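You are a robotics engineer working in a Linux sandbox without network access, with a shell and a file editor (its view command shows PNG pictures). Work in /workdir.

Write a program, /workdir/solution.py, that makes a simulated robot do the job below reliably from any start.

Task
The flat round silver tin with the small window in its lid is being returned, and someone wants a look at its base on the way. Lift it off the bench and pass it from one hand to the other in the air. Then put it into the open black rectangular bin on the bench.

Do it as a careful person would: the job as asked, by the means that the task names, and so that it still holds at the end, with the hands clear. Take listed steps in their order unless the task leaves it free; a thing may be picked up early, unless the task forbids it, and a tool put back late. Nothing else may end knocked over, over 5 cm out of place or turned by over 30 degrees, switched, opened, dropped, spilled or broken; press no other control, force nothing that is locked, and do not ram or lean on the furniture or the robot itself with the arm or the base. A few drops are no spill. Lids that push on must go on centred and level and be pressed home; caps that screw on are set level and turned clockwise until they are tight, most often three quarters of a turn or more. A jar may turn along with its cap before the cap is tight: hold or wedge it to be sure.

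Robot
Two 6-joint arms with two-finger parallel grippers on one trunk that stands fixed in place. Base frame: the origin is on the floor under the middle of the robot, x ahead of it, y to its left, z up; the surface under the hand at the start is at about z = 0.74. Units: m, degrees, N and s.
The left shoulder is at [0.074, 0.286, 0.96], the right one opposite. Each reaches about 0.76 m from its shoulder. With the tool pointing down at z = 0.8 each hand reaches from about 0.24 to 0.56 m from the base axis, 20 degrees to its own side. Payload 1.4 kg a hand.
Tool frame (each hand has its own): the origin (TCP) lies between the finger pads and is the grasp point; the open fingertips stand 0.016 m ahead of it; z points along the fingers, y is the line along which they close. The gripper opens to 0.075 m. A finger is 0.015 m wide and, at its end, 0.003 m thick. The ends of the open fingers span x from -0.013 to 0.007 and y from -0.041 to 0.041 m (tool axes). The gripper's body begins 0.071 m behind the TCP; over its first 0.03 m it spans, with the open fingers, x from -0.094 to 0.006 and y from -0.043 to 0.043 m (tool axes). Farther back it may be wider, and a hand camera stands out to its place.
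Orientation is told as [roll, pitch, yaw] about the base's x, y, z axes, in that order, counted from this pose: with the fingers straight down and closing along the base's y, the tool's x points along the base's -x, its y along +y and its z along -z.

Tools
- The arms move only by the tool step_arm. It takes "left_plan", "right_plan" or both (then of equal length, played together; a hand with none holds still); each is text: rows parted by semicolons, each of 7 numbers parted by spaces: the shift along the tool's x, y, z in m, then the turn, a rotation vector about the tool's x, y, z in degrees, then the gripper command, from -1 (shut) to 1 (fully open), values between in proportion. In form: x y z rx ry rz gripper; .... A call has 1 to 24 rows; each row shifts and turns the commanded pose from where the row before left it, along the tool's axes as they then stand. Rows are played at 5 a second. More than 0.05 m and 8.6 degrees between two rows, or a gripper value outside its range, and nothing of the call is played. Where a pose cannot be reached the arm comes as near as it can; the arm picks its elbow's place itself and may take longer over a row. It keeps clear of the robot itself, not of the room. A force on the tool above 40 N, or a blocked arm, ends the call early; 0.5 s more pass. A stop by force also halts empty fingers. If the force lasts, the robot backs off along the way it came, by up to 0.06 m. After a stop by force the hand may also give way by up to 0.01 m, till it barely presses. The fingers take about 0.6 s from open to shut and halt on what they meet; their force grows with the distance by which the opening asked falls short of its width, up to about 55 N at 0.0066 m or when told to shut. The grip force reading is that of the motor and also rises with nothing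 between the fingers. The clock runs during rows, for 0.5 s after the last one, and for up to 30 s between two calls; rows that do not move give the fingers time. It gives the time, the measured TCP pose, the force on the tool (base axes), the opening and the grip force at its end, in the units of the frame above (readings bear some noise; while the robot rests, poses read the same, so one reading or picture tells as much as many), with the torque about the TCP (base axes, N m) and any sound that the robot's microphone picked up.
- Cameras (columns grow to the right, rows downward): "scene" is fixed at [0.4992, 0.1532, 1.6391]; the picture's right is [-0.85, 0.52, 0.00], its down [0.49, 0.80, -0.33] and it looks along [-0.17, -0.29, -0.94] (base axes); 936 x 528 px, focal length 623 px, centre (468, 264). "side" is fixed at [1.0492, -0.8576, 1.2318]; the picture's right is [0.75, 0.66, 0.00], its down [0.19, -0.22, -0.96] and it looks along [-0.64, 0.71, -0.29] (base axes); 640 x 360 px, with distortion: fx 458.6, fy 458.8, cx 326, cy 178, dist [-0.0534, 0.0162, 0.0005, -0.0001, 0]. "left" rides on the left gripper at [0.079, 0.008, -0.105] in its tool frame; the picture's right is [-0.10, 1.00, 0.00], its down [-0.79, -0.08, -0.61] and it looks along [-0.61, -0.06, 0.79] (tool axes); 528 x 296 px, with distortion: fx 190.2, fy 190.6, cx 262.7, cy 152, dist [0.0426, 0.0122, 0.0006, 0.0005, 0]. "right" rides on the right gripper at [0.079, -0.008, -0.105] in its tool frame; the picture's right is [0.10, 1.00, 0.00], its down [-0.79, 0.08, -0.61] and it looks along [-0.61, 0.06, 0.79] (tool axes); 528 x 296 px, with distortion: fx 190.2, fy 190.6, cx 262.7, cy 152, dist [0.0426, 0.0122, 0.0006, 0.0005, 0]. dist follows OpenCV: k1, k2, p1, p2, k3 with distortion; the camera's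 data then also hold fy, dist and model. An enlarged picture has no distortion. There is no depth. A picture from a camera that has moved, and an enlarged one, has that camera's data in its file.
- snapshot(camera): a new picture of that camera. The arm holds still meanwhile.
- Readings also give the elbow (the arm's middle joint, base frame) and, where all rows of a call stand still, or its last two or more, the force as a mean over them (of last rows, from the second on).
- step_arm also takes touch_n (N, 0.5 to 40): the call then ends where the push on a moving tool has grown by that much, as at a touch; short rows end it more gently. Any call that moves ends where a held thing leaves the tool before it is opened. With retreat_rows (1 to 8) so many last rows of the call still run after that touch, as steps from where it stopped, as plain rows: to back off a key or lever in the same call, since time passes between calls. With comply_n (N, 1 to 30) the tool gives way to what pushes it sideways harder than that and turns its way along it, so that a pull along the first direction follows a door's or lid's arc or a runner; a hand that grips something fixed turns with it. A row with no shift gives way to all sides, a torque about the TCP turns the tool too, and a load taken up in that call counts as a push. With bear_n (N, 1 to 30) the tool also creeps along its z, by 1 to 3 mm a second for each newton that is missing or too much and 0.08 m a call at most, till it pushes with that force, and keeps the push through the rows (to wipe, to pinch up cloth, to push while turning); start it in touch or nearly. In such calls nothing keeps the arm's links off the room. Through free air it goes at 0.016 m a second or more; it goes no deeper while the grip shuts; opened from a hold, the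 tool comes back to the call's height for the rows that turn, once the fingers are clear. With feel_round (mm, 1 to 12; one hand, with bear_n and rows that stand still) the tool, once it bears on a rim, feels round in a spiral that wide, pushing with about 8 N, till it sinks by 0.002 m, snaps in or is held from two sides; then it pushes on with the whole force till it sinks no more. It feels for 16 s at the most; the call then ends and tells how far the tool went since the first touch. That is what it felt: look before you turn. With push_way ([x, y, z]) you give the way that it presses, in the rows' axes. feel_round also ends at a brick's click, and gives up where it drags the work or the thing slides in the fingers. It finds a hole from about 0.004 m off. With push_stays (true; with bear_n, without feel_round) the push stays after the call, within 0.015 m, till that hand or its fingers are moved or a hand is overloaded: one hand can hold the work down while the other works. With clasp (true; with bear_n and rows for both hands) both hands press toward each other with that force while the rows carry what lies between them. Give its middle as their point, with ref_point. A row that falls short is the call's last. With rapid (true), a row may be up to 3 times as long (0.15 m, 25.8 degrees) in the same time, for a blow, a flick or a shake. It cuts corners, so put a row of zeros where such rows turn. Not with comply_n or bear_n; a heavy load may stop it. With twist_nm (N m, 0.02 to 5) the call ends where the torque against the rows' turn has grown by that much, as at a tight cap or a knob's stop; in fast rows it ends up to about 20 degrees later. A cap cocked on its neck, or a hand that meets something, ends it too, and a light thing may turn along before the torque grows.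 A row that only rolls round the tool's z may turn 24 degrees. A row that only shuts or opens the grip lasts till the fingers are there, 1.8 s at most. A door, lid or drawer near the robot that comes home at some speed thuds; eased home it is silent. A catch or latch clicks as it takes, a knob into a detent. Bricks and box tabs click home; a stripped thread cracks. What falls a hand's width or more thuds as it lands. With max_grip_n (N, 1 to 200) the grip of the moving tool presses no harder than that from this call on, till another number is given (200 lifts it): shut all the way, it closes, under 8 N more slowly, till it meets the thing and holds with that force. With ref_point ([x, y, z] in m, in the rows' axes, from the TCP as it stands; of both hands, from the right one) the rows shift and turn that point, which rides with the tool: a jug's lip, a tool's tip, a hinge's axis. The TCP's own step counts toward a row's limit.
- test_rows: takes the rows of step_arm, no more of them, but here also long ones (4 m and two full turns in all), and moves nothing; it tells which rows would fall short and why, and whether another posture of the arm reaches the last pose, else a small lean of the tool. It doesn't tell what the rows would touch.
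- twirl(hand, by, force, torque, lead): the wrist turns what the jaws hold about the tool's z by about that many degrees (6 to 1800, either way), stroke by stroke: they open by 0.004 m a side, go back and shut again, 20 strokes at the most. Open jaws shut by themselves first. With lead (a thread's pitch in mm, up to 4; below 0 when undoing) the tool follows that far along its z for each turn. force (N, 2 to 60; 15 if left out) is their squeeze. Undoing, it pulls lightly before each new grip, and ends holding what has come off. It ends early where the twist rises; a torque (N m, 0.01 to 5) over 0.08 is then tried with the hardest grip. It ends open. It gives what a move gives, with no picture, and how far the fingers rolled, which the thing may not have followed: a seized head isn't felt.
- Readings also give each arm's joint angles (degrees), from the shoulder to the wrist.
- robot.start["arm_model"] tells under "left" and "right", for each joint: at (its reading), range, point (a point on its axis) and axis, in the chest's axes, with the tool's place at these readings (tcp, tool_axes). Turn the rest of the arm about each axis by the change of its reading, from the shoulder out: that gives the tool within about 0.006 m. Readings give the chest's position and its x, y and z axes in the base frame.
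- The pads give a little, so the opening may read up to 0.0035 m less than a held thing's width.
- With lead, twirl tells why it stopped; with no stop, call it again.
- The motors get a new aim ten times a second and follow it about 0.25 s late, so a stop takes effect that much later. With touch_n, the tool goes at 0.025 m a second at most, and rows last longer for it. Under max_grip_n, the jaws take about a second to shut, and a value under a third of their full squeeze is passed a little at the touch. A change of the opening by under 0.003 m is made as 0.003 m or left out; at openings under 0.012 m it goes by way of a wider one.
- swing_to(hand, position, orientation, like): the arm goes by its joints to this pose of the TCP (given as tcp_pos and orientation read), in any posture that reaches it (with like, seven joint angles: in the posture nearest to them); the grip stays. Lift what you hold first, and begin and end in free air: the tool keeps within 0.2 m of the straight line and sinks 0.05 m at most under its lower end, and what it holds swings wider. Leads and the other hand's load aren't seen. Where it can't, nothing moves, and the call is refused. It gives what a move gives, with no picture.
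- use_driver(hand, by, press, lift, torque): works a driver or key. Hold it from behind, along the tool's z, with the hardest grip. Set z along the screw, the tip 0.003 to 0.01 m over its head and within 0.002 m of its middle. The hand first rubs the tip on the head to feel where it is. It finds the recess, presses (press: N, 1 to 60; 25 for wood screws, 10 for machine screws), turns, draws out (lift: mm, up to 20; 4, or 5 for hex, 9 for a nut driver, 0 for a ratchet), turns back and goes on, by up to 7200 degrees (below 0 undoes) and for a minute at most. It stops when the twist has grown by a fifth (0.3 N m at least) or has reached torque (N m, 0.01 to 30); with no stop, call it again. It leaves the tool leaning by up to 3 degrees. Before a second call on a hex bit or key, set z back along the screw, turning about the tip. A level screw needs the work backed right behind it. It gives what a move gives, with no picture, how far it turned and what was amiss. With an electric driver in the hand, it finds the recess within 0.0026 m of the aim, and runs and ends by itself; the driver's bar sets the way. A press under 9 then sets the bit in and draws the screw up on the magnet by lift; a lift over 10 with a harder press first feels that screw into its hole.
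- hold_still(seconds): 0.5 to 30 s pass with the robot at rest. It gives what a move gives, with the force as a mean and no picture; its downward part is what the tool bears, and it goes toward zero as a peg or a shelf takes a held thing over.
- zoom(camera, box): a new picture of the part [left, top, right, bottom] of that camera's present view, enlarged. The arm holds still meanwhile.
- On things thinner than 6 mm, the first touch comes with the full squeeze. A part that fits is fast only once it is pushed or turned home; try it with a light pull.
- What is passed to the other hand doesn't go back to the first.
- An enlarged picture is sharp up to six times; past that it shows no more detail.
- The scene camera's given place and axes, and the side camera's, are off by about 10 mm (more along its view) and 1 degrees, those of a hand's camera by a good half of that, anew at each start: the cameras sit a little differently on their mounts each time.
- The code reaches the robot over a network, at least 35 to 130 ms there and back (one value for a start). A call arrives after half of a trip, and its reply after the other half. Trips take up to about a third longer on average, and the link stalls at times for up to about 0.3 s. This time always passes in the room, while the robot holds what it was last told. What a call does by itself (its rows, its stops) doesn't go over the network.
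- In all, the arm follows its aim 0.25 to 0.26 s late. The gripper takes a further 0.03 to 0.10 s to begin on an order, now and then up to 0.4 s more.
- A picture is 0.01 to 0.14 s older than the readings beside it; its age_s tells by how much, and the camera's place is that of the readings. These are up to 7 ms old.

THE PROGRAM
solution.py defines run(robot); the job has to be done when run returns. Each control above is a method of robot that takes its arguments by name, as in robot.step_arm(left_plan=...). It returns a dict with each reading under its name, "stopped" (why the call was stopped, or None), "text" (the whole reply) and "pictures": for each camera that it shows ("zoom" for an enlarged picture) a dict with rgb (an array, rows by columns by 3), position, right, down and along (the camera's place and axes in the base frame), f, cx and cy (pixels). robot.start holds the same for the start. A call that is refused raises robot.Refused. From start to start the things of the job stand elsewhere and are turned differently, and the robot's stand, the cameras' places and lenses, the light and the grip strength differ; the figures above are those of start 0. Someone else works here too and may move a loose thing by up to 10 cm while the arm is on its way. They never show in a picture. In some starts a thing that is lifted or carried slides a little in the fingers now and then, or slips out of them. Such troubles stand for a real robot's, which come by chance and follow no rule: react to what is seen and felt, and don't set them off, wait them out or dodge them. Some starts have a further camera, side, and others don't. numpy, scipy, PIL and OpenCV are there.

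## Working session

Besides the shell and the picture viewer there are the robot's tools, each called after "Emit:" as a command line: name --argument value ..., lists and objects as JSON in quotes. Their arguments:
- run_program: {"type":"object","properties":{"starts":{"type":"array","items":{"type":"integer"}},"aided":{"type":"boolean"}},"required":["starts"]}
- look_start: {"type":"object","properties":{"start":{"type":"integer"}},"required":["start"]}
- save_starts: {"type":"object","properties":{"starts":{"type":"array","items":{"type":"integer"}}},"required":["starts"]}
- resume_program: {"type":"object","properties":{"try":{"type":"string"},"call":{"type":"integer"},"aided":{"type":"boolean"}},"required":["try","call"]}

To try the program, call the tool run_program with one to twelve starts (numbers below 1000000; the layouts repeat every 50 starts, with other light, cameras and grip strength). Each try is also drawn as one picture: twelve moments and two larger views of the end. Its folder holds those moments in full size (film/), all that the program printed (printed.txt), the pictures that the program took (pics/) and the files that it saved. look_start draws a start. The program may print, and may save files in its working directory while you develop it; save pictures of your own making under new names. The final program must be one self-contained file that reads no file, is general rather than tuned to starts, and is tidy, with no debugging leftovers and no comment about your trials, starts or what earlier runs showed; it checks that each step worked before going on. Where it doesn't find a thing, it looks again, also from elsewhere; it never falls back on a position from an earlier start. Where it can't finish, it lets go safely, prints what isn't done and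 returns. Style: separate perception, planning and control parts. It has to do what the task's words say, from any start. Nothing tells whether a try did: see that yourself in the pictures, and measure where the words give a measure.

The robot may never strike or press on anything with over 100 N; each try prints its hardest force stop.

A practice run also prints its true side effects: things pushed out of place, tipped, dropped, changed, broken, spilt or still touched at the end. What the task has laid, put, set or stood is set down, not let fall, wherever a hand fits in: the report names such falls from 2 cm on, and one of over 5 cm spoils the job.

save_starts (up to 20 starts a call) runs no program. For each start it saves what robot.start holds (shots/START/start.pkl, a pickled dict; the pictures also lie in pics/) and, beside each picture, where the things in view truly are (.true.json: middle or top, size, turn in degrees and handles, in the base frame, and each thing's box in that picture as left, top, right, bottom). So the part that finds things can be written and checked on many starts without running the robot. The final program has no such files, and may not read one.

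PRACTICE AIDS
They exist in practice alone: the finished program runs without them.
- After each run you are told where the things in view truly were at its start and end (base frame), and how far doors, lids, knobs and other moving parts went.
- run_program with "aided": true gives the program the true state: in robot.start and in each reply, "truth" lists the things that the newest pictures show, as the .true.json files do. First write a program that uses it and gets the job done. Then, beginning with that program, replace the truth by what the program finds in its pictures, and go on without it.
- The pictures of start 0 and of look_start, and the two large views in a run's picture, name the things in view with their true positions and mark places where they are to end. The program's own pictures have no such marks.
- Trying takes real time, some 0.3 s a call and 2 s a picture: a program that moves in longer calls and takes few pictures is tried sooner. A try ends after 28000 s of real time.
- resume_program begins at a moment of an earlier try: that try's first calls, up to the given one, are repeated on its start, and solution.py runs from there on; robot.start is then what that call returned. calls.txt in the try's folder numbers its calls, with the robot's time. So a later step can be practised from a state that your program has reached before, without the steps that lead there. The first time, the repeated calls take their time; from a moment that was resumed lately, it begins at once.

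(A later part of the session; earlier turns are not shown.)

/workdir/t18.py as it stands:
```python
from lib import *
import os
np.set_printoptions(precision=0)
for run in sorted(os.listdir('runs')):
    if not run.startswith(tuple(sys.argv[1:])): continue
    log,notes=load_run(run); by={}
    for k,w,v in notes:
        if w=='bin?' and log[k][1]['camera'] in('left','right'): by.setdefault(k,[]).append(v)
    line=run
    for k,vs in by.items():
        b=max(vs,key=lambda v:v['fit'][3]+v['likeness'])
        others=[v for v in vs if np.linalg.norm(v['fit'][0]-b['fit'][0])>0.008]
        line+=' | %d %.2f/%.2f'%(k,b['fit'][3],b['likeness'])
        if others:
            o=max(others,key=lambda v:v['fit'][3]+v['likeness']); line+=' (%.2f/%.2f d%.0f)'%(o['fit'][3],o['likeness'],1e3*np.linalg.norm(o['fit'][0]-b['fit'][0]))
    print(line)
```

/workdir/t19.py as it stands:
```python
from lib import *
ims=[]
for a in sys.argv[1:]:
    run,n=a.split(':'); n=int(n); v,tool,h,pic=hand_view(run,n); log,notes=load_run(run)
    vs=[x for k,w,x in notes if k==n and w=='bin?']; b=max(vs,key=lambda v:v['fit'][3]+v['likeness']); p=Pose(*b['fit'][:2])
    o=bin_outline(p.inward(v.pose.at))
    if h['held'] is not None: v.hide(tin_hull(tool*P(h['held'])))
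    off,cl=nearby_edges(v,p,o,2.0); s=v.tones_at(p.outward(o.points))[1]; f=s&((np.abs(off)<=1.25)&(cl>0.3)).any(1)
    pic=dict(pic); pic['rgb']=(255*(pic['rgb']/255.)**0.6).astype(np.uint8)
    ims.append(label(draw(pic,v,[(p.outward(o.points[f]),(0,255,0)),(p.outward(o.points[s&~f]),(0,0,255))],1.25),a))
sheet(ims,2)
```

Emit:
run_program --starts '[18,9,2,4,6,8,11,12,14,15]' --aided true

```text
start 18: the program ran to its end; ended at 89 s after 70 calls; force stops 0; side effects: none; picture: runs/010_start18/film.png
truly, at the start (base frame, m): desiccant tin middle [0.673, -0.221, 0.752], turned 149.0 degrees; returns bin middle [0.518, 0.011, 0.775], turned 98.0 degrees
truly, at the end (base frame, m): desiccant tin middle [0.491, -0.015, 0.756], turned -124.0 degrees; returns bin middle [0.518, 0.011, 0.775], turned 98.0 degrees; white test lead middle [0.601, 0.324, 0.743]; lithium cell middle [0.618, -0.37, 0.749], turned -83.0 degrees; white lead second plug middle [0.582, 0.473, 0.746], turned 0.0 degrees; white lead first plug middle [0.622, 0.448, 0.746], turned 0.0 degrees; keystone jack middle [0.617, -0.501, 0.755], turned -107.0 degrees; lithium cell middle [0.662, -0.37, 0.749], turned -88.0 degrees; green test lead middle [0.671, 0.324, 0.743]; keystone jack middle [0.621, -0.538, 0.755], turned -114.0 degrees; green lead second plug middle [0.652, 0.473, 0.746], turned 0.0 degrees; keystone jack middle [0.668, -0.472, 0.755], turned -108.0 degrees; keystone jack middle [0.666, -0.505, 0.755], turned -97.0 degrees; jacks bin middle [0.665, -0.51, 0.762], turned -90.0 degrees; lithium cell middle [0.706, -0.37, 0.749], turned -93.0 degrees; green lead first plug middle [0.692, 0.448, 0.746], turned 0.0 degrees
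truly, parts that move: insert press power switch turns from -24 (shut) to 24 (open) degrees: -24 at the start, -24 to -24 on the way, -24 at the end; cell tester test button slides from 0 (shut) to 3 (open) mm: -0 at the start, -0 to -0 on the way, -0 at the end; insert press handle slides from 0 (shut) to 62 (open) mm: -0 at the start, -0 to -0 on the way, -0 at the end
Setback: the tin has moved.
Done: the tin was passed from hand to hand and lies in the bin.

start 9: the program ran to its end; ended at 78 s after 54 calls; force stops 0; side effects: none; picture: runs/010_start9/film.png
truly, at the start (base frame, m): desiccant tin middle [0.601, 0.017, 0.752], turned 25.0 degrees; returns bin middle [0.416, 0.194, 0.775], turned 86.0 degrees; white test lead middle [0.551, 0.424, 0.743]; green test lead middle [0.621, 0.424, 0.743]; lithium cell middle [0.568, -0.27, 0.749], turned -83.0 degrees
truly, at the end (base frame, m): desiccant tin middle [0.478, 0.172, 0.756], turned 148.0 degrees; returns bin middle [0.417, 0.194, 0.775], turned 86.0 degrees; keystone jack middle [0.566, -0.37, 0.755], turned -98.0 degrees; keystone jack middle [0.567, -0.401, 0.755], turned -107.0 degrees; lithium cell middle [0.568, -0.27, 0.749], turned -83.0 degrees; white test lead middle [0.551, 0.424, 0.743]; keystone jack middle [0.571, -0.437, 0.755], turned -114.0 degrees; keystone jack middle [0.618, -0.372, 0.755], turned -108.0 degrees; lithium cell middle [0.612, -0.27, 0.749], turned -88.0 degrees; keystone jack middle [0.616, -0.405, 0.755], turned -97.0 degrees; jacks bin middle [0.615, -0.41, 0.762], turned -90.0 degrees; keystone jack middle [0.62, -0.441, 0.755], turned -65.0 degrees; green test lead middle [0.621, 0.424, 0.743]; white lead second plug middle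 [0.532, 0.573, 0.746], turned 0.0 degrees; lithium cell middle [0.656, -0.27, 0.749], turned -93.0 degrees; white lead first plug middle [0.572, 0.548, 0.746], turned 0.0 degrees
truly, parts that move: insert press power switch turns from -24 (shut) to 24 (open) degrees: -24 at the start, -24 to -24 on the way, -24 at the end; insert press handle slides from 0 (shut) to 62 (open) mm: -0 at the start, -0 to -0 on the way, -0 at the end
Done: the tin was passed from hand to hand and lies in the bin.

start 2: the program ran to its end; ended at 71 s after 53 calls; force stops 0; side effects: none; picture: runs/010_start2/film.png
truly, at the start (base frame, m): desiccant tin middle [0.412, -0.2, 0.752], turned 130.0 degrees; returns bin middle [0.446, 0.025, 0.775], turned 55.0 degrees; lithium cell middle [0.568, -0.37, 0.749], turned -83.0 degrees; lithium cell middle [0.612, -0.37, 0.749], turned -88.0 degrees; keystone jack middle [0.566, -0.47, 0.755], turned -98.0 degrees; lithium cell middle [0.656, -0.37, 0.749], turned -93.0 degrees; keystone jack middle [0.567, -0.501, 0.755], turned -107.0 degrees
truly, at the end (base frame, m): desiccant tin middle [0.479, -0.01, 0.756], turned -92.0 degrees; returns bin middle [0.446, 0.025, 0.775], turned 55.0 degrees; white test lead middle [0.551, 0.324, 0.743]; lithium cell middle [0.568, -0.37, 0.749], turned -83.0 degrees; keystone jack middle [0.566, -0.47, 0.755], turned -98.0 degrees; lithium cell middle [0.612, -0.37, 0.749], turned -88.0 degrees; keystone jack middle [0.567, -0.501, 0.755], turned -107.0 degrees; green test lead middle [0.621, 0.324, 0.743]; keystone jack middle [0.571, -0.537, 0.755], turned -114.0 degrees; green lead second plug middle [0.602, 0.473, 0.746], turned 0.0 degrees; keystone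 jack middle [0.618, -0.472, 0.755], turned -108.0 degrees; lithium cell middle [0.656, -0.37, 0.749], turned -93.0 degrees; keystone jack middle [0.616, -0.505, 0.755], turned -97.0 degrees; jacks bin middle [0.615, -0.51, 0.762], turned -90.0 degrees; green lead first plug middle [0.642, 0.448, 0.746], turned 0.0 degrees; keystone jack middle [0.62, -0.541, 0.755], turned -65.0 degrees
truly, parts that move: insert press power switch turns from -24 (shut) to 24 (open) degrees: -24 at the start, -24 to -24 on the way, -24 at the end; insert press handle slides from 0 (shut) to 62 (open) mm: -0 at the start, -0 to -0 on the way, -0 at the end
Done: the tin was passed from hand to hand and lies in the bin.

start 4: the program ran to its end; ended at 79 s after 63 calls; force stops 0; side effects: none; picture: runs/010_start4/film.png
truly, at the start (base frame, m): desiccant tin middle [0.447, -0.308, 0.752], turned -118.0 degrees; returns bin middle [0.421, 0.12, 0.775], turned -82.0 degrees; keystone jack middle [0.566, -0.47, 0.755], turned -98.0 degrees; keystone jack middle [0.567, -0.501, 0.755], turned -107.0 degrees; keystone jack middle [0.571, -0.537, 0.755], turned -114.0 degrees; lithium cell middle [0.568, -0.37, 0.749], turned -83.0 degrees
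truly, at the end (base frame, m): desiccant tin middle [0.388, 0.109, 0.756], turned -29.0 degrees; returns bin middle [0.421, 0.12, 0.775], turned -82.0 degrees; white test lead middle [0.551, 0.324, 0.743]; lithium cell middle [0.568, -0.37, 0.749], turned -83.0 degrees; white lead second plug middle [0.532, 0.473, 0.746], turned 0.0 degrees; keystone jack middle [0.566, -0.47, 0.755], turned -98.0 degrees; white lead first plug middle [0.572, 0.448, 0.746], turned 0.0 degrees; lithium cell middle [0.612, -0.37, 0.749], turned -88.0 degrees; keystone jack middle [0.567, -0.501, 0.755], turned -107.0 degrees; green test lead middle [0.621, 0.324, 0.743]; green lead second plug middle [0.602, 0.473, 0.746], turned 0.0 degrees; keystone jack middle [0.571, -0.537, 0.755], turned -114.0 degrees; keystone jack middle [0.618, -0.472, 0.755], turned -108.0 degrees; lithium cell middle [0.656, -0.37, 0.749], turned -93.0 degrees; keystone jack middle [0.616, -0.505, 0.755], turned -97.0 degrees; jacks bin middle [0.615, -0.51, 0.762], turned -90.0 degrees
truly, parts that move: insert press power switch turns from -24 (shut) to 24 (open) degrees: -24 at the start, -24 to -24 on the way, -24 at the end; insert press handle slides from 0 (shut) to 62 (open) mm: -0 at the start, -0 to -0 on the way, -0 at the end; cable tester test button slides from 0 (shut) to 3 (open) mm: -0 at the start, -0 to -0 on the way, -0 at the end
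Done: the tin was passed from hand to hand and lies in the bin.

start 6: the program ran to its end; ended at 77 s after 58 calls; force stops 0; side effects: none; picture: runs/010_start6/film.png
truly, at the start (base frame, m): desiccant tin middle [0.445, -0.19, 0.752], turned -87.0 degrees; returns bin middle [0.471, 0.028, 0.775], turned 109.0 degrees; lithium cell middle [0.568, -0.37, 0.749], turned -83.0 degrees; lithium cell middle [0.612, -0.37, 0.749], turned -88.0 degrees; keystone jack middle [0.566, -0.47, 0.755], turned -98.0 degrees; lithium cell middle [0.656, -0.37, 0.749], turned -93.0 degrees; keystone jack middle [0.567, -0.501, 0.755], turned -107.0 degrees
truly, at the end (base frame, m): desiccant tin middle [0.442, 0.02, 0.756], turned -43.0 degrees; returns bin middle [0.471, 0.028, 0.775], turned 109.0 degrees; white test lead middle [0.551, 0.324, 0.743]; lithium cell middle [0.568, -0.37, 0.749], turned -83.0 degrees; white lead second plug middle [0.532, 0.473, 0.746], turned 0.0 degrees; keystone jack middle [0.566, -0.47, 0.755], turned -98.0 degrees; white lead first plug middle [0.572, 0.448, 0.746], turned 0.0 degrees; lithium cell middle [0.612, -0.37, 0.749], turned -88.0 degrees; keystone jack middle [0.567, -0.501, 0.755], turned -107.0 degrees; green test lead middle [0.621, 0.324, 0.743]; keystone jack middle [0.571, -0.537, 0.755], turned -114.0 degrees; keystone jack middle [0.618, -0.472, 0.755], turned -108.0 degrees; lithium cell middle [0.656, -0.37, 0.749], turned -93.0 degrees; keystone jack middle [0.616, -0.505, 0.755], turned -97.0 degrees; green lead first plug middle [0.642, 0.448, 0.746], turned 0.0 degrees; jacks bin middle [0.615, -0.51, 0.762], turned -90.0 degrees
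truly, parts that move: insert press power switch turns from -24 (shut) to 24 (open) degrees: -24 at the start, -24 to -24 on the way, -24 at the end; insert press handle slides from 0 (shut) to 62 (open) mm: -0 at the start, -0 to -0 on the way, -0 at the end
Done: the tin was passed from hand to hand and lies in the bin.

start 8: the program ran to its end; ended at 83 s after 68 calls; force stops 0; side effects: none; picture: runs/010_start8/film.png
truly, at the start (base frame, m): desiccant tin middle [0.424, -0.207, 0.752], turned 100.0 degrees; returns bin middle [0.523, 0.111, 0.775], turned 104.0 degrees; lithium cell middle [0.518, -0.27, 0.749], turned -83.0 degrees; keystone jack middle [0.516, -0.37, 0.755], turned -98.0 degrees; lithium cell middle [0.562, -0.27, 0.749], turned -88.0 degrees; keystone jack middle [0.517, -0.401, 0.755], turned -107.0 degrees; keystone jack middle [0.568, -0.372, 0.755], turned -108.0 degrees; lithium cell middle [0.606, -0.27, 0.749], turned -93.0 degrees; keystone jack middle [0.521, -0.437, 0.755], turned -114.0 degrees; keystone jack middle [0.566, -0.405, 0.755], turned -97.0 degrees; jacks bin middle [0.565, -0.41, 0.762], turned -90.0 degrees; keystone jack middle [0.57, -0.441, 0.755], turned -65.0 degrees; lithium cell middle [0.65, -0.27, 0.749], turned -98.0 degrees; insert press power switch middle [0.684, 0.072, 0.795], turned to -24.0 degrees (shut -24.0, open 24.0); white test lead middle [0.501, 0.424, 0.743]; insert press handle middle [0.753, 0.14, 0.957], slid to -0.0 (shut 0.0, open 0.062)
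truly, at the end (base frame, m): desiccant tin middle [0.492, 0.105, 0.756], turned 166.0 degrees; returns bin middle [0.523, 0.111, 0.775], turned 104.0 degrees; keystone jack middle [0.516, -0.37, 0.755], turned -98.0 degrees; keystone jack middle [0.517, -0.401, 0.755], turned -107.0 degrees; lithium cell middle [0.518, -0.27, 0.749], turned -83.0 degrees; white test lead middle [0.501, 0.424, 0.743]; keystone jack middle [0.521, -0.437, 0.755], turned -114.0 degrees; keystone jack middle [0.568, -0.372, 0.755], turned -108.0 degrees; lithium cell middle [0.562, -0.27, 0.749], turned -88.0 degrees; keystone jack middle [0.566, -0.405, 0.755], turned -97.0 degrees; jacks bin middle [0.565, -0.41, 0.762], turned -90.0 degrees; keystone jack middle [0.57, -0.441, 0.755], turned -65.0 degrees; green test lead middle [0.571, 0.424, 0.743]; lithium cell middle [0.606, -0.27, 0.749], turned -93.0 degrees; white lead second plug middle [0.482, 0.573, 0.746], turned 0.0 degrees; white lead first plug middle [0.522, 0.548, 0.746], turned 0.0 degrees
truly, parts that move: insert press power switch turns from -24 (shut) to 24 (open) degrees: -24 at the start, -24 to -24 on the way, -24 at the end; insert press handle slides from 0 (shut) to 62 (open) mm: -0 at the start, -0 to -0 on the way, -0 at the end; cell tester test button slides from 0 (shut) to 3 (open) mm: -0 at the start, -0 to -0 on the way, -0 at the end
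Setback: the tin has moved.
Done: the tin was passed from hand to hand and lies in the bin.

start 11: the program ran to its end; ended at 71 s after 55 calls; force stops 0; side effects: none; picture: runs/010_start11/film.png
truly, at the start (base frame, m): desiccant tin middle [0.588, -0.224, 0.752], turned -95.0 degrees; returns bin middle [0.432, 0.212, 0.775], turned 174.0 degrees; keystone jack middle [0.567, -0.451, 0.755], turned -107.0 degrees; keystone jack middle [0.566, -0.42, 0.755], turned -98.0 degrees; keystone jack middle [0.571, -0.487, 0.755], turned -114.0 degrees; lithium cell middle [0.568, -0.32, 0.749], turned -83.0 degrees; keystone jack middle [0.616, -0.455, 0.755], turned -97.0 degrees; jacks bin middle [0.615, -0.46, 0.762], turned -90.0 degrees; white test lead middle [0.551, 0.374, 0.743]; keystone jack middle [0.618, -0.422, 0.755], turned -108.0 degrees; keystone jack middle [0.62, -0.491, 0.755], turned -65.0 degrees
truly, at the end (base frame, m): desiccant tin middle [0.421, 0.166, 0.756], turned 3.0 degrees; returns bin middle [0.432, 0.212, 0.775], turned 174.0 degrees; white test lead middle [0.551, 0.374, 0.743]; lithium cell middle [0.568, -0.32, 0.749], turned -83.0 degrees; keystone jack middle [0.566, -0.42, 0.755], turned -98.0 degrees; keystone jack middle [0.567, -0.451, 0.755], turned -107.0 degrees; white lead second plug middle [0.532, 0.523, 0.746], turned 0.0 degrees; lithium cell middle [0.612, -0.32, 0.749], turned -88.0 degrees; keystone jack middle [0.571, -0.487, 0.755], turned -114.0 degrees; white lead first plug latch tab middle [0.572, 0.5, 0.753], turned to -0.0 degrees (shut 0.0, open 7.0); white lead first plug middle [0.572, 0.498, 0.746], turned 0.0 degrees; green test lead middle [0.621, 0.374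, 0.743]; keystone jack middle [0.618, -0.422, 0.755], turned -108.0 degrees; keystone jack middle [0.616, -0.455, 0.755], turned -97.0 degrees; jacks bin middle [0.615, -0.46, 0.762], turned -90.0 degrees; lithium cell middle [0.656, -0.32, 0.749], turned -93.0 degrees
truly, parts that move: cell tester test button slides from 0 (shut) to 3 (open) mm: -0 at the start, -0 to -0 on the way, -0 at the end; insert press power switch turns from -24 (shut) to 24 (open) degrees: -24 at the start, -24 to -24 on the way, -24 at the end; insert press handle slides from 0 (shut) to 62 (open) mm: -0 at the start, -0 to -0 on the way, -0 at the end; white lead first plug latch tab turns from 0 (shut) to 7 (open) degrees: -0 at the start, -0 to -0 on the way, -0 at the end
Done: the tin was passed from hand to hand and lies in the bin.

start 12: the program ran to its end; ended at 92 s after 71 calls; force stops 0; side effects: none; picture: runs/010_start12/film.png
truly, at the start (base frame, m): desiccant tin middle [0.413, -0.073, 0.752], turned -82.0 degrees; returns bin middle [0.524, 0.102, 0.775], turned 37.0 degrees; keystone jack middle [0.571, -0.437, 0.755], turned -114.0 degrees; keystone jack middle [0.567, -0.401, 0.755], turned -107.0 degrees; keystone jack middle [0.566, -0.37, 0.755], turned -98.0 degrees; jacks bin middle [0.615, -0.41, 0.762], turned -90.0 degrees; keystone jack middle [0.616, -0.405, 0.755], turned -97.0 degrees; keystone jack middle [0.62, -0.441, 0.755], turned -65.0 degrees; lithium cell middle [0.568, -0.27, 0.749], turned -83.0 degrees; keystone jack middle [0.618, -0.372, 0.755], turned -108.0 degrees; dead cells bin middle [0.615, -0.555, 0.762], turned -90.0 degrees; white test lead middle [0.551, 0.424, 0.743]
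truly, at the end (base frame, m): desiccant tin middle [0.534, 0.07, 0.756], turned 27.0 degrees; returns bin middle [0.524, 0.102, 0.775], turned 37.0 degrees; keystone jack middle [0.566, -0.37, 0.755], turned -98.0 degrees; keystone jack middle [0.567, -0.401, 0.755], turned -107.0 degrees; white test lead middle [0.551, 0.424, 0.743]; lithium cell middle [0.568, -0.27, 0.749], turned -83.0 degrees; keystone jack middle [0.571, -0.437, 0.755], turned -114.0 degrees; keystone jack middle [0.618, -0.372, 0.755], turned -108.0 degrees; lithium cell middle [0.612, -0.27, 0.749], turned -88.0 degrees; keystone jack middle [0.616, -0.405, 0.755], turned -97.0 degrees; jacks bin middle [0.615, -0.41, 0.762], turned -90.0 degrees; keystone jack middle [0.62, -0.441, 0.755], turned -65.0 degrees; green test lead middle [0.621, 0.424, 0.743]; white lead second plug middle [0.532, 0.573, 0.746], turned 0.0 degrees; lithium cell middle [0.656, -0.27, 0.749], turned -93.0 degrees; dead cells bin middle [0.615, -0.555, 0.762], turned -90.0 degrees
truly, parts that move: insert press power switch turns from -24 (shut) to 24 (open) degrees: -24 at the start, -24 to -24 on the way, -24 at the end; cell tester test button slides from 0 (shut) to 3 (open) mm: -0 at the start, -0 to -0 on the way, -0 at the end; insert press handle slides from 0 (shut) to 62 (open) mm: -0 at the start, -0 to -0 on the way, -0 at the end
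Setback: the tin slipped out of the right hand.
Done: the tin was passed from hand to hand and lies in the bin.

start 14: the program ran to its end; ended at 77 s after 59 calls; force stops 0; side effects: none; picture: runs/010_start14/film.png
truly, at the start (base frame, m): desiccant tin middle [0.618, -0.155, 0.752], turned 98.0 degrees; returns bin middle [0.453, 0.071, 0.775], turned 79.0 degrees; lithium cell middle [0.568, -0.32, 0.749], turned -83.0 degrees; white test lead middle [0.551, 0.374, 0.743]; lithium cell middle [0.612, -0.32, 0.749], turned -88.0 degrees; keystone jack middle [0.566, -0.42, 0.755], turned -98.0 degrees
truly, at the end (base frame, m): desiccant tin middle [0.455, 0.047, 0.756], turned 141.0 degrees; returns bin middle [0.453, 0.071, 0.775], turned 79.0 degrees; white test lead middle [0.551, 0.374, 0.743]; lithium cell middle [0.568, -0.32, 0.749], turned -83.0 degrees; keystone jack middle [0.566, -0.42, 0.755], turned -98.0 degrees; keystone jack middle [0.567, -0.451, 0.755], turned -107.0 degrees; white lead second plug middle [0.532, 0.523, 0.746], turned 0.0 degrees; lithium cell middle [0.612, -0.32, 0.749], turned -88.0 degrees; keystone jack middle [0.571, -0.487, 0.755], turned -114.0 degrees; white lead first plug middle [0.572, 0.498, 0.746], turned 0.0 degrees; keystone jack middle [0.618, -0.422, 0.755], turned -108.0 degrees; green test lead middle [0.621, 0.374, 0.743]; keystone jack middle [0.616, -0.455, 0.755], turned -97.0 degrees; jacks bin middle [0.615, -0.46, 0.762], turned -90.0 degrees; lithium cell middle [0.656, -0.32, 0.749], turned -93.0 degrees; keystone jack middle [0.62, -0.491, 0.755], turned -65.0 degrees
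truly, parts that move: insert press power switch turns from -24 (shut) to 24 (open) degrees: -24 at the start, -24 to -24 on the way, -24 at the end; cell tester test button slides from 0 (shut) to 3 (open) mm: -0 at the start, -0 to -0 on the way, -0 at the end; insert press handle slides from 0 (shut) to 62 (open) mm: -0 at the start, -0 to -0 on the way, -0 at the end
Done: the tin was passed from hand to hand and lies in the bin.

start 15: the program ran to its end; ended at 126 s after 105 calls; force stops 0; side effects: none; picture: runs/010_start15/film.png
truly, at the start (base frame, m): desiccant tin middle [0.644, -0.152, 0.752], turned -54.0 degrees; returns bin middle [0.555, 0.098, 0.775], turned 101.0 degrees
truly, at the end (base frame, m): desiccant tin middle [0.507, 0.059, 0.756], turned 29.0 degrees; returns bin middle [0.549, 0.095, 0.775], turned 100.0 degrees; keystone jack middle [0.616, -0.37, 0.755], turned -98.0 degrees; keystone jack middle [0.617, -0.401, 0.755], turned -107.0 degrees; white test lead middle [0.601, 0.424, 0.743]; lithium cell middle [0.618, -0.27, 0.749], turned -83.0 degrees; keystone jack middle [0.621, -0.438, 0.755], turned -114.0 degrees; keystone jack middle [0.668, -0.372, 0.755], turned -108.0 degrees; lithium cell middle [0.662, -0.27, 0.749], turned -88.0 degrees; keystone jack middle [0.666, -0.405, 0.755], turned -97.0 degrees; jacks bin middle [0.665, -0.41, 0.762], turned -90.0 degrees; keystone jack middle [0.67, -0.441, 0.755], turned -65.0 degrees; green test lead middle [0.671, 0.424, 0.743]; lithium cell middle [0.706, -0.27, 0.749], turned -93.0 degrees
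truly, parts that move: cell tester test button slides from 0 (shut) to 3 (open) mm: -0 at the start, -0 to -0 on the way, -0 at the end; insert press power switch turns from -24 (shut) to 24 (open) degrees: -24 at the start, -24 to -24 on the way, -24 at the end; insert press handle slides from 0 (shut) to 62 (open) mm: -0 at the start, -0 to -0 on the way, -0 at the end
Setback: the bin was not where it had been seen.
Setback: the left hand can't get to where it is needed.
Setback: the bin has moved.
Done: the tin was passed from hand to hand and lies in the bin.
```

```bash
cd /workdir && sed -n '/placing/,$p' runs/010_start15/dev.txt | cut -c1-225 | grep -v "## held" | sed 's/bin \[0.555, 0.098, 0.775\] yaw 101.0 tilt 0//; s/rows //; s/w 2[0-9.]*\/7[0-9.]* //'; python3 t18.py 010_start15; for s in 18 8; do grep -B4 SETBACK runs/010_start$s/dev.txt | grep snap | cut -c1-90; done
```

```text
## placing room=0.0086 tool=([508.6  68.6 787.2] z[  4.  -28.4 -49.6] yaw -172) held=([-3.3  0.  16.6] z[  0.  -57.3   0. ] yaw 180)
 43 t 56.2 step l 6  at [504.1 109.9 948.7] F [-2.5, -0.2, -1.1] q [12 52 43 75 62 23] 
 44 snapshot {'camera': 'left'} tin [0.499, 0.089, 0.94] yaw 18.0 tilt 59 
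## follow bin hand=([505.1 109.6 950.6] z[  2.8 -27.1 -50.4] yaw -172) skew [-1.6  0.3 -0.2] seen=([547.   99.4 722.4] z[-0.6  1.5 57.3] yaw 95) bin=([544.5 105.6 721.7] z[ 0.   0.  57.3] yaw 95)
## placing room=0.0085 tool=([510.9  80.6 774.9] z[  4.1 -28.4 -49.6] yaw -172) held=([-3.3  0.  16.6] z[  0.  -57.3   0. ] yaw 180)
 45 t 59.2 step l 3  at [504.5 111.8 892.7] F [0.4, 0.2, 1.1] q [12 50 58 61 62 22] 
 46 snapshot {'camera': 'left'} tin [0.493, 0.093, 0.875] yaw 18.0 tilt 60 
## follow bin hand=([504.6 111.8 893. ] z[  5.7 -28.5 -49.4] yaw -172) skew [ 0.5 -2.2  1.2] seen=([554.7 102.1 708. ] z[ 3.1 -1.7 57.2] yaw 96) bin=([564.8  96.8 711.3] z[ 0.   0.  57.3] yaw 96)
 47 t 60.7 step l 2  at [525.9  99.1 848.2] F [-0.1, 0.9, 1.4] q [13 60 50 60 62 24] 
 48 t 61.5 step l 1  at [528.4  93.6 850.2] F [-9.1, 2.2, -1.2] q [13 61 48 60 62 24] 
 49 snapshot {'camera': 'left'} tin [0.516, 0.078, 0.832] yaw 18.0 tilt 60 
## follow bin hand=([528.6  93.9 850.6] z[  2.3 -26.8 -50.6] yaw -172) skew [-1.9  0.6 -0.4] seen=([569.3  99.8 705.9] z[-3.5  1.9 57.2] yaw 95) bin=([560.3 104.7 704. ] z[ 0.   0.  57.3] yaw 95)
 50 t 62.8 step l 1  at [522.3  98.6 838.1] F [1.8, -1.5, -1.5] q [13 60 52 58 62 24] 
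 51 t 63.6 step l 1  at [521.3 106.2 836.2] F [9.1, -2.2, -2.3] q [12 57 59 52 61 23] 
 52 t 64.4 step l 1  at [522.6 104.6 841.8] F [-0.8, 0.2, -3.5] q [12 57 58 54 61 23] 
 53 snapshot {'camera': 'left'} tin [0.511, 0.087, 0.824] yaw 18.0 tilt 59 
## follow bin hand=([523.  104.8 842.3] z[  4.1 -27.6 -50.1] yaw -172) skew [-1.9  0.1 -0.1] seen=([562.6 104.4 683.6] z[ 0.6  0.  57.3] yaw 95) bin=([564.4 104.5 684. ] z[-0.   0.  57.3] yaw 95)
 54 t 66.0 step l 1  at [531.2 102.1 841.6] F [-8.0, 0.6, 0.9] q [12 58 56 52 61 24] 
 55 t 66.8 step l 1  at [530.6 101.7 825.9] F [0.4, 0.3, 0.1] q [12 58 59 48 61 24] 
 56 snapshot {'camera': 'left'} tin [0.521, 0.085, 0.809] yaw 18.0 tilt 58 
 57 t 69.2 step l 2  at [526.2 103.9 871.7] F [1.8, 0.1, -2.8] q [12 56 52 60 61 24] 
 58 t 71.6 step l 9  at [334.9 326.4 984.5] F [3.5, -0.5, 0.6] q [ -8  -5 108  61  85  -7] 
 59 snapshot {'camera': 'scene'} tin [0.33, 0.326, 0.963] yaw 8.0 tilt 86 
## survey bin=([561.1  87.6 740. ] z[ 0.   0.  57.3] yaw 101) tin=None lid_up=True
## SETBACK why=the bin was not where it had been seen
## placing room=0.0064 tool=([506.7  60.  793.2] z[  3.5 -28.4 -49.6] yaw -173) held=([-3.3  0.  16.6] z[  0.  -57.3   0. ] yaw 180)
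 60 t 76.8 step l 8  at [493.8 109.1 959.1] F [-8.7, 2.2, -2.1] q [12 47 48 73 61 22] 
 61 snapshot {'camera': 'left'} tin [0.485, 0.091, 0.945] yaw 17.0 tilt 59 
## follow bin hand=([495.  108.9 961.2] z[  4.7 -29.2 -49.1] yaw -173) skew [ 0.2 -0.8  0.4] seen=([548.4 103.  736.4] z[ 1.2 -1.9 57.3] yaw 96) bin=([553.1  95.5 737.9] z[ 0.   0.  57.3] yaw 96)
## placing room=0.0090 tool=([503.9  68.8 791.1] z[  3.7 -28.4 -49.6] yaw -173) held=([-3.3  0.  16.6] z[  0.  -57.3   0. ] yaw 180)
 62 t 79.4 step l 2  at [500.6  98.  905.5] F [5.9, -0.1, 1.2] q [13 49 58 61 61 23] 
 63 snapshot {'camera': 'left'} tin [0.49, 0.081, 0.887] yaw 17.0 tilt 59 
## follow bin hand=([501.2  98.1 905.5] z[  3.1 -29.5 -49. ] yaw -173) skew [ 0.1  0.9 -0.6] seen=([564.7  96.2 730.3] z[-2.  -0.1 57.3] yaw 95) bin=([558.6  95.9 728.2] z[ 0.   0.  57.3] yaw 95)
 64 t 81.0 step l 2  at [505.7  91.7 868. ] F [-0.1, 0.8, 0.8] q [14 52 61 55 61 24] 
 65 snapshot {'camera': 'left'} tin [0.495, 0.074, 0.851] yaw 17.0 tilt 59 
## follow bin hand=([505.8  91.6 868.5] z[  4.3 -29.7 -48.8] yaw -173) skew [ 0.3 -0.5  0.2] seen=([553.   94.8 738.7] z[ 1.7 -0.1 57.3] yaw 95) bin=([556.9  94.7 740.2] z[ 0.   0.  57.3] yaw 95)
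 66 t 82.3 step l 1  at [502.6  91.6 870.4] F [-5.1, 1.2, -1.7] q [14 52 60 56 61 24] 
 67 t 83.1 step l 1  at [505.1  91.3 879.9] F [-10.1, 1.8, -2.6] q [14 52 58 59 61 24] 
 68 snapshot {'camera': 'left'} tin [0.494, 0.074, 0.862] yaw 17.0 tilt 59 
## follow bin hand=([505.2  91.1 880.5] z[  4.9 -28.3 -49.6] yaw -173) skew [-0.9 -2.1  1.2] seen=([561.1  96.2 711.2] z[ 1.6  1.4 57.3] yaw 95) bin=([565.9 100.3 713.1] z[-0.   0.  57.3] yaw 95)
 69 t 84.7 step l 2  at [512.   93.7 858.5] F [-8.7, 0.9, -1.3] q [14 55 57 57 61 23] 
 70 t 85.5 step l 1  at [514.9  98.4 854. ] F [-2.6, 0.5, 1.4] q [13 56 57 56 61 23] 
 71 snapshot {'camera': 'left'} tin [0.502, 0.08, 0.837] yaw 16.0 tilt 59 
## follow bin hand=([515.   98.6 854.7] z[  2.4 -28.6 -49.6] yaw -173) skew [-0.8  0.7 -0.5] seen=([572.1 104.1 703.9] z[-3.2 -0.5 57.2] yaw 96) bin=([563.7 102.9 701. ] z[ 0.   0.  57.3] yaw 96)
 72 t 87.2 step l 1  at [512.8  98.3 840.9] F [-8.1, 1.3, -0.1] q [13 56 60 52 61 23] 
 73 t 88.7 step l 5  at [517.8  85.  794.4] F [-4.4, 1.9, 4.3] q [14 60 63 44 60 24] 
 74 t 89.5 step l 1  at [519.9  79.6 792.9] F [2.8, 0.7, 5.0] q [14 60 64 41 59 25] 
 75 t 91.7 step l 8  at [526.9  69.  788.8] F [-7.6, 5.0, 14.4] q [15 61 64 37 58 27] 
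## SETBACK why=the left hand can't get to where it is needed
 76 t 92.9 step l 3  at [505.1  69.9 814.7] F [-0.2, -0.6, -4.0] q [17 60 57 53 64 27] 
## placing room=0.0084 tool=([530.2  77.7 754.1] z[  4.3 -28.3 -49.6] yaw -171) held=([-3.3  0.  16.6] z[  0.  -57.3   0. ] yaw 180)
 77 t 95.1 step l 3  at [524.4 120.5 918.5] F [4.3, -0.7, -1.9] q [10 52 48 67 62 22] 
 78 snapshot {'camera': 'left'} tin [0.512, 0.103, 0.901] yaw 17.0 tilt 59 bin [0.549, 0.096, 0.775] yaw 100.0 tilt 0
## follow bin hand=([524.6 120.7 919. ] z[  7.7 -28.8 -48.9] yaw -171) skew [ 0.7 -1.4  0.7] seen=([546.2  99.9 739.3] z[ 2.6 -1.1 57.2] yaw 94) bin=([554.4  96.5 740.9] z[-0.   0.  57.3] yaw 94)
## placing room=0.0063 tool=([496.3  70.5 794.1] z[  3.8 -28.4 -49.6] yaw -172) held=([-3.3  0.  16.6] z[  0.  -57.3   0. ] yaw 180)
 79 t 97.8 step l 2  at [491.5 118.5 957.5] F [-2.0, 0.7, -3.5] q [11 50 44 78 62 22] 
 80 t 98.8 step l 2  at [493.4  98.1 923.5] F [-0.4, 0.4, 0.4] q [14 48 56 66 62 24] 
 81 t 99.5 step l 1  at [490.4 100.5 908.5] F [-4.8, 1.0, -0.5] q [13 47 60 62 62 24] 
 82 snapshot {'camera': 'left'} tin [0.478, 0.082, 0.891] yaw 16.0 tilt 60 bin [0.549, 0.096, 0.775] yaw 100.0 tilt 0
## follow bin hand=([490.6 100.5 909. ] z[  3.2 -28.5 -49.6] yaw -173) skew [ 0.2 -0.6  0.2] seen=([552.8  92.8 742.5] z[-1.   0.4 57.3] yaw 94) bin=([549.9  93.8 741.4] z[-0.   0.  57.3] yaw 94)
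 83 t101.1 step l 2  at [490.5  91.9 888.6] F [2.0, -0.3, 1.7] q [14 47 64 56 62 25] 
 84 t101.8 step l 1  at [487.5  90.8 880. ] F [3.7, 0.9, 0.8] q [15 47 66 54 62 25] 
 85 snapshot {'camera': 'left'} tin [0.476, 0.074, 0.863] yaw 16.0 tilt 59 bin [0.549, 0.096, 0.775] yaw 100.0 tilt 0
## follow bin hand=([487.6  90.8 880.2] z[  5.2 -27.8 -49.8] yaw -173) skew [-0.8 -2.2  1.2] seen=([555.1  93.8 710.3] z[ 1.7  1.2 57.3] yaw 94) bin=([560.   97.4 712.4] z[-0.   0.  57.3] yaw 94)
## SETBACK why=the bin has moved
## placing room=0.0073 tool=([509.9  71.8 765.6] z[  4.  -28.4 -49.6] yaw -172) held=([-3.3  0.  16.6] z[  0.  -57.3   0. ] yaw 180)
 86 t104.6 step l 2  at [504.4 113.8 925.8] F [-5.1, 0.3, -0.1] q [11 52 47 72 61 22] 
 87 snapshot {'camera': 'left'} tin [0.494, 0.095, 0.912] yaw 16.0 tilt 59 bin [0.549, 0.096, 0.775] yaw 100.0 tilt 0
## follow bin hand=([506.1 113.6 928.4] z[  0.6 -29.2 -49.3] yaw -172) skew [ 0.1  1.6 -1. ] seen=([557.8  99.9 729.5] z[-4.2 -1.4 57.1] yaw 94) bin=([543.   94.9 726.6] z[ 0.   0.  57.3] yaw 94)
## placing room=0.0082 tool=([508.8  68.9 776.8] z[  3.5 -28.4 -49.6] yaw -173) held=([ 4.3  0.  13. ] z[ -0.  -57.3  -0. ] yaw -180)
 88 t107.3 step l 2  at [499.5 100.6 878.5] F [2.9, 0.1, -2.1] q [13 50 61 58 62 23] 
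 89 t108.1 step l 1  at [507.8  99.2 899. ] F [-2.3, 1.2, -1.0] q [13 51 55 62 62 23] 
 90 t108.9 step l 1  at [504.7  99.6 892.4] F [6.5, -1.7, 0.9] q [13 50 58 60 62 23] 
 91 snapshot {'camera': 'left'} tin [0.493, 0.083, 0.875] yaw 15.0 tilt 59 bin [0.549, 0.096, 0.775] yaw 100.0 tilt 0
## follow bin hand=([504.9  99.6 892.9] z[  1.7 -25.3 -51.4] yaw -173) skew [-3.9  1.7 -1.1] seen=([548.3  89.4 732.5] z[-0.6  3.9 57.2] yaw 94) bin=([546.7 100.4 731.8] z[ 0.   0.  57.3] yaw 94)
 92 t110.2 step l 1  at [507.1  95.8 869.1] F [1.6, -1.1, 1.2] q [13 50 65 51 60 22] 
 93 snapshot {'camera': 'left'} tin [0.495, 0.077, 0.854] yaw 14.0 tilt 56 bin [0.549, 0.096, 0.775] yaw 100.0 tilt 0
## follow bin hand=([507.4  96.  869.8] z[  3.6 -28.9 -49.3] yaw -174) skew [-2.7  1.6 -1.1] seen=([550.3 102.7 732.1] z[ 0.3 -1.2 57.3] yaw 94) bin=([551.  100.  732.2] z[-0.   0.  57.3] yaw 94)
 94 t111.5 step l 1  at [514.3  97.8 873.6] F [-7.5, 0.2, -1.1] q [13 51 63 52 60 22] 
 95 t112.4 step l 1  at [514.2  97.1 871.3] F [-1.1, 0.3, 0.9] q [13 51 63 52 60 22] 
 96 t114.0 step l 5  at [518.8  83.  814.5] F [-0.4, 1.6, 0.5] q [14 56 66 42 60 24] 
 97 t114.8 step l 1  at [515.   81.5 808.6] F [-0.9, 0.7, 0.8] q [14 56 68 40 60 24] 
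 98 t116.5 step l 6  at [519.8  72.3 791.5] F [-1.1, 1.3, 4.5] q [15 59 68 36 59 25] 
 99 t117.7 step l 3  at [521.7  70.8 790.8] F [-5.9, 2.2, 5.8] q [15 60 65 38 59 26] 
## down gap=[ 5.  -3.3  8.4] overreach=[ -8.1   5.2 -25.6]
100 t118.5 step l 1  at [522.6  68.7 792.1] F [-11.3, 3.2, 3.1] q [15 61 62 41 60 26] 
101 t119.5 step l 1  at [520.8  70.3 783.8] F [-6.4, 2.0, 2.2] w 54.4/75.1 q [16 62 62 41 61 26] 
102 t121.5 step l 7  at [512.1  84.8 817.9] F [5.7, -0.2, -0.1] w 54.4/75.1 q [14 57 64 46 61 24] 
103 t123.2 step l 6  at [509.  119.4 943.3] F [8.1, -1.7, -0.2] w 54.4/75.1 q [10 49 48 70 60 20] 
104 snapshot {'camera': 'left'} tin [0.507, 0.059, 0.756] yaw 29.0 tilt 0 bin [0.549, 0.095, 0.775] yaw 100.0 tilt 0
## check tin=([495.9  73.2 756.9] z[ 1.7 -2.6 57.2] yaw 0)
105 t126.5 step l 8  at [335.  330.2 984.5] F [5.4, -1.0, 3.5] w 75.1/75.1 q [ -9  -5 108  60  84  -9] 
010_start15 | 44 0.78/0.72 (0.70/0.58 d10) | 46 0.74/0.70 (0.74/0.67 d32) | 49 0.66/0.35 (0.57/0.42 d37) | 53 0.55/0.61 (0.63/0.52 d48) | 56 0.63/0.31 (0.50/0.41 d100) | 61 0.80/0.80 (0.19/0.48 d65) | 63 0.69/0.71 (0.65/0.74 d25) | 65 0.59/0.72 (0.73/0.58 d45) | 68 0.77/0.58 (0.59/0.66 d26) | 71 0.58/0.68 (0.62/0.62 d33) | 78 0.74/0.47 (0.44/0.46 d56) | 82 0.75/0.66 (0.67/0.69 d39) | 85 0.80/0.52 (0.68/0.56 d16) | 87 0.80/0.74 (0.74/0.74 d13) | 91 0.71/0.67 (0.71/0.66 d40) | 93 0.71/0.61 (0.65/0.66 d10) | 104 0.73/0.82 (0.63/0.79 d12)
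  5 snapshot {'camera': 'right'} tin [0.673, -0.221, 0.752] yaw 149.0 tilt 0 bin [0.518, 0
  7 snapshot {'camera': 'right'} tin [0.736, -0.262, 0.752] yaw 149.0 tilt 0 bin [0.518, 0
  8 snapshot {'camera': 'right'} tin [0.475, -0.161, 0.752] yaw 100.0 tilt 0 bin [0.523, 0
```

```bash
cd /workdir && python3 t19.py 010_start15:{44,46,63,68,85,93}
```

```text
(no output)
```

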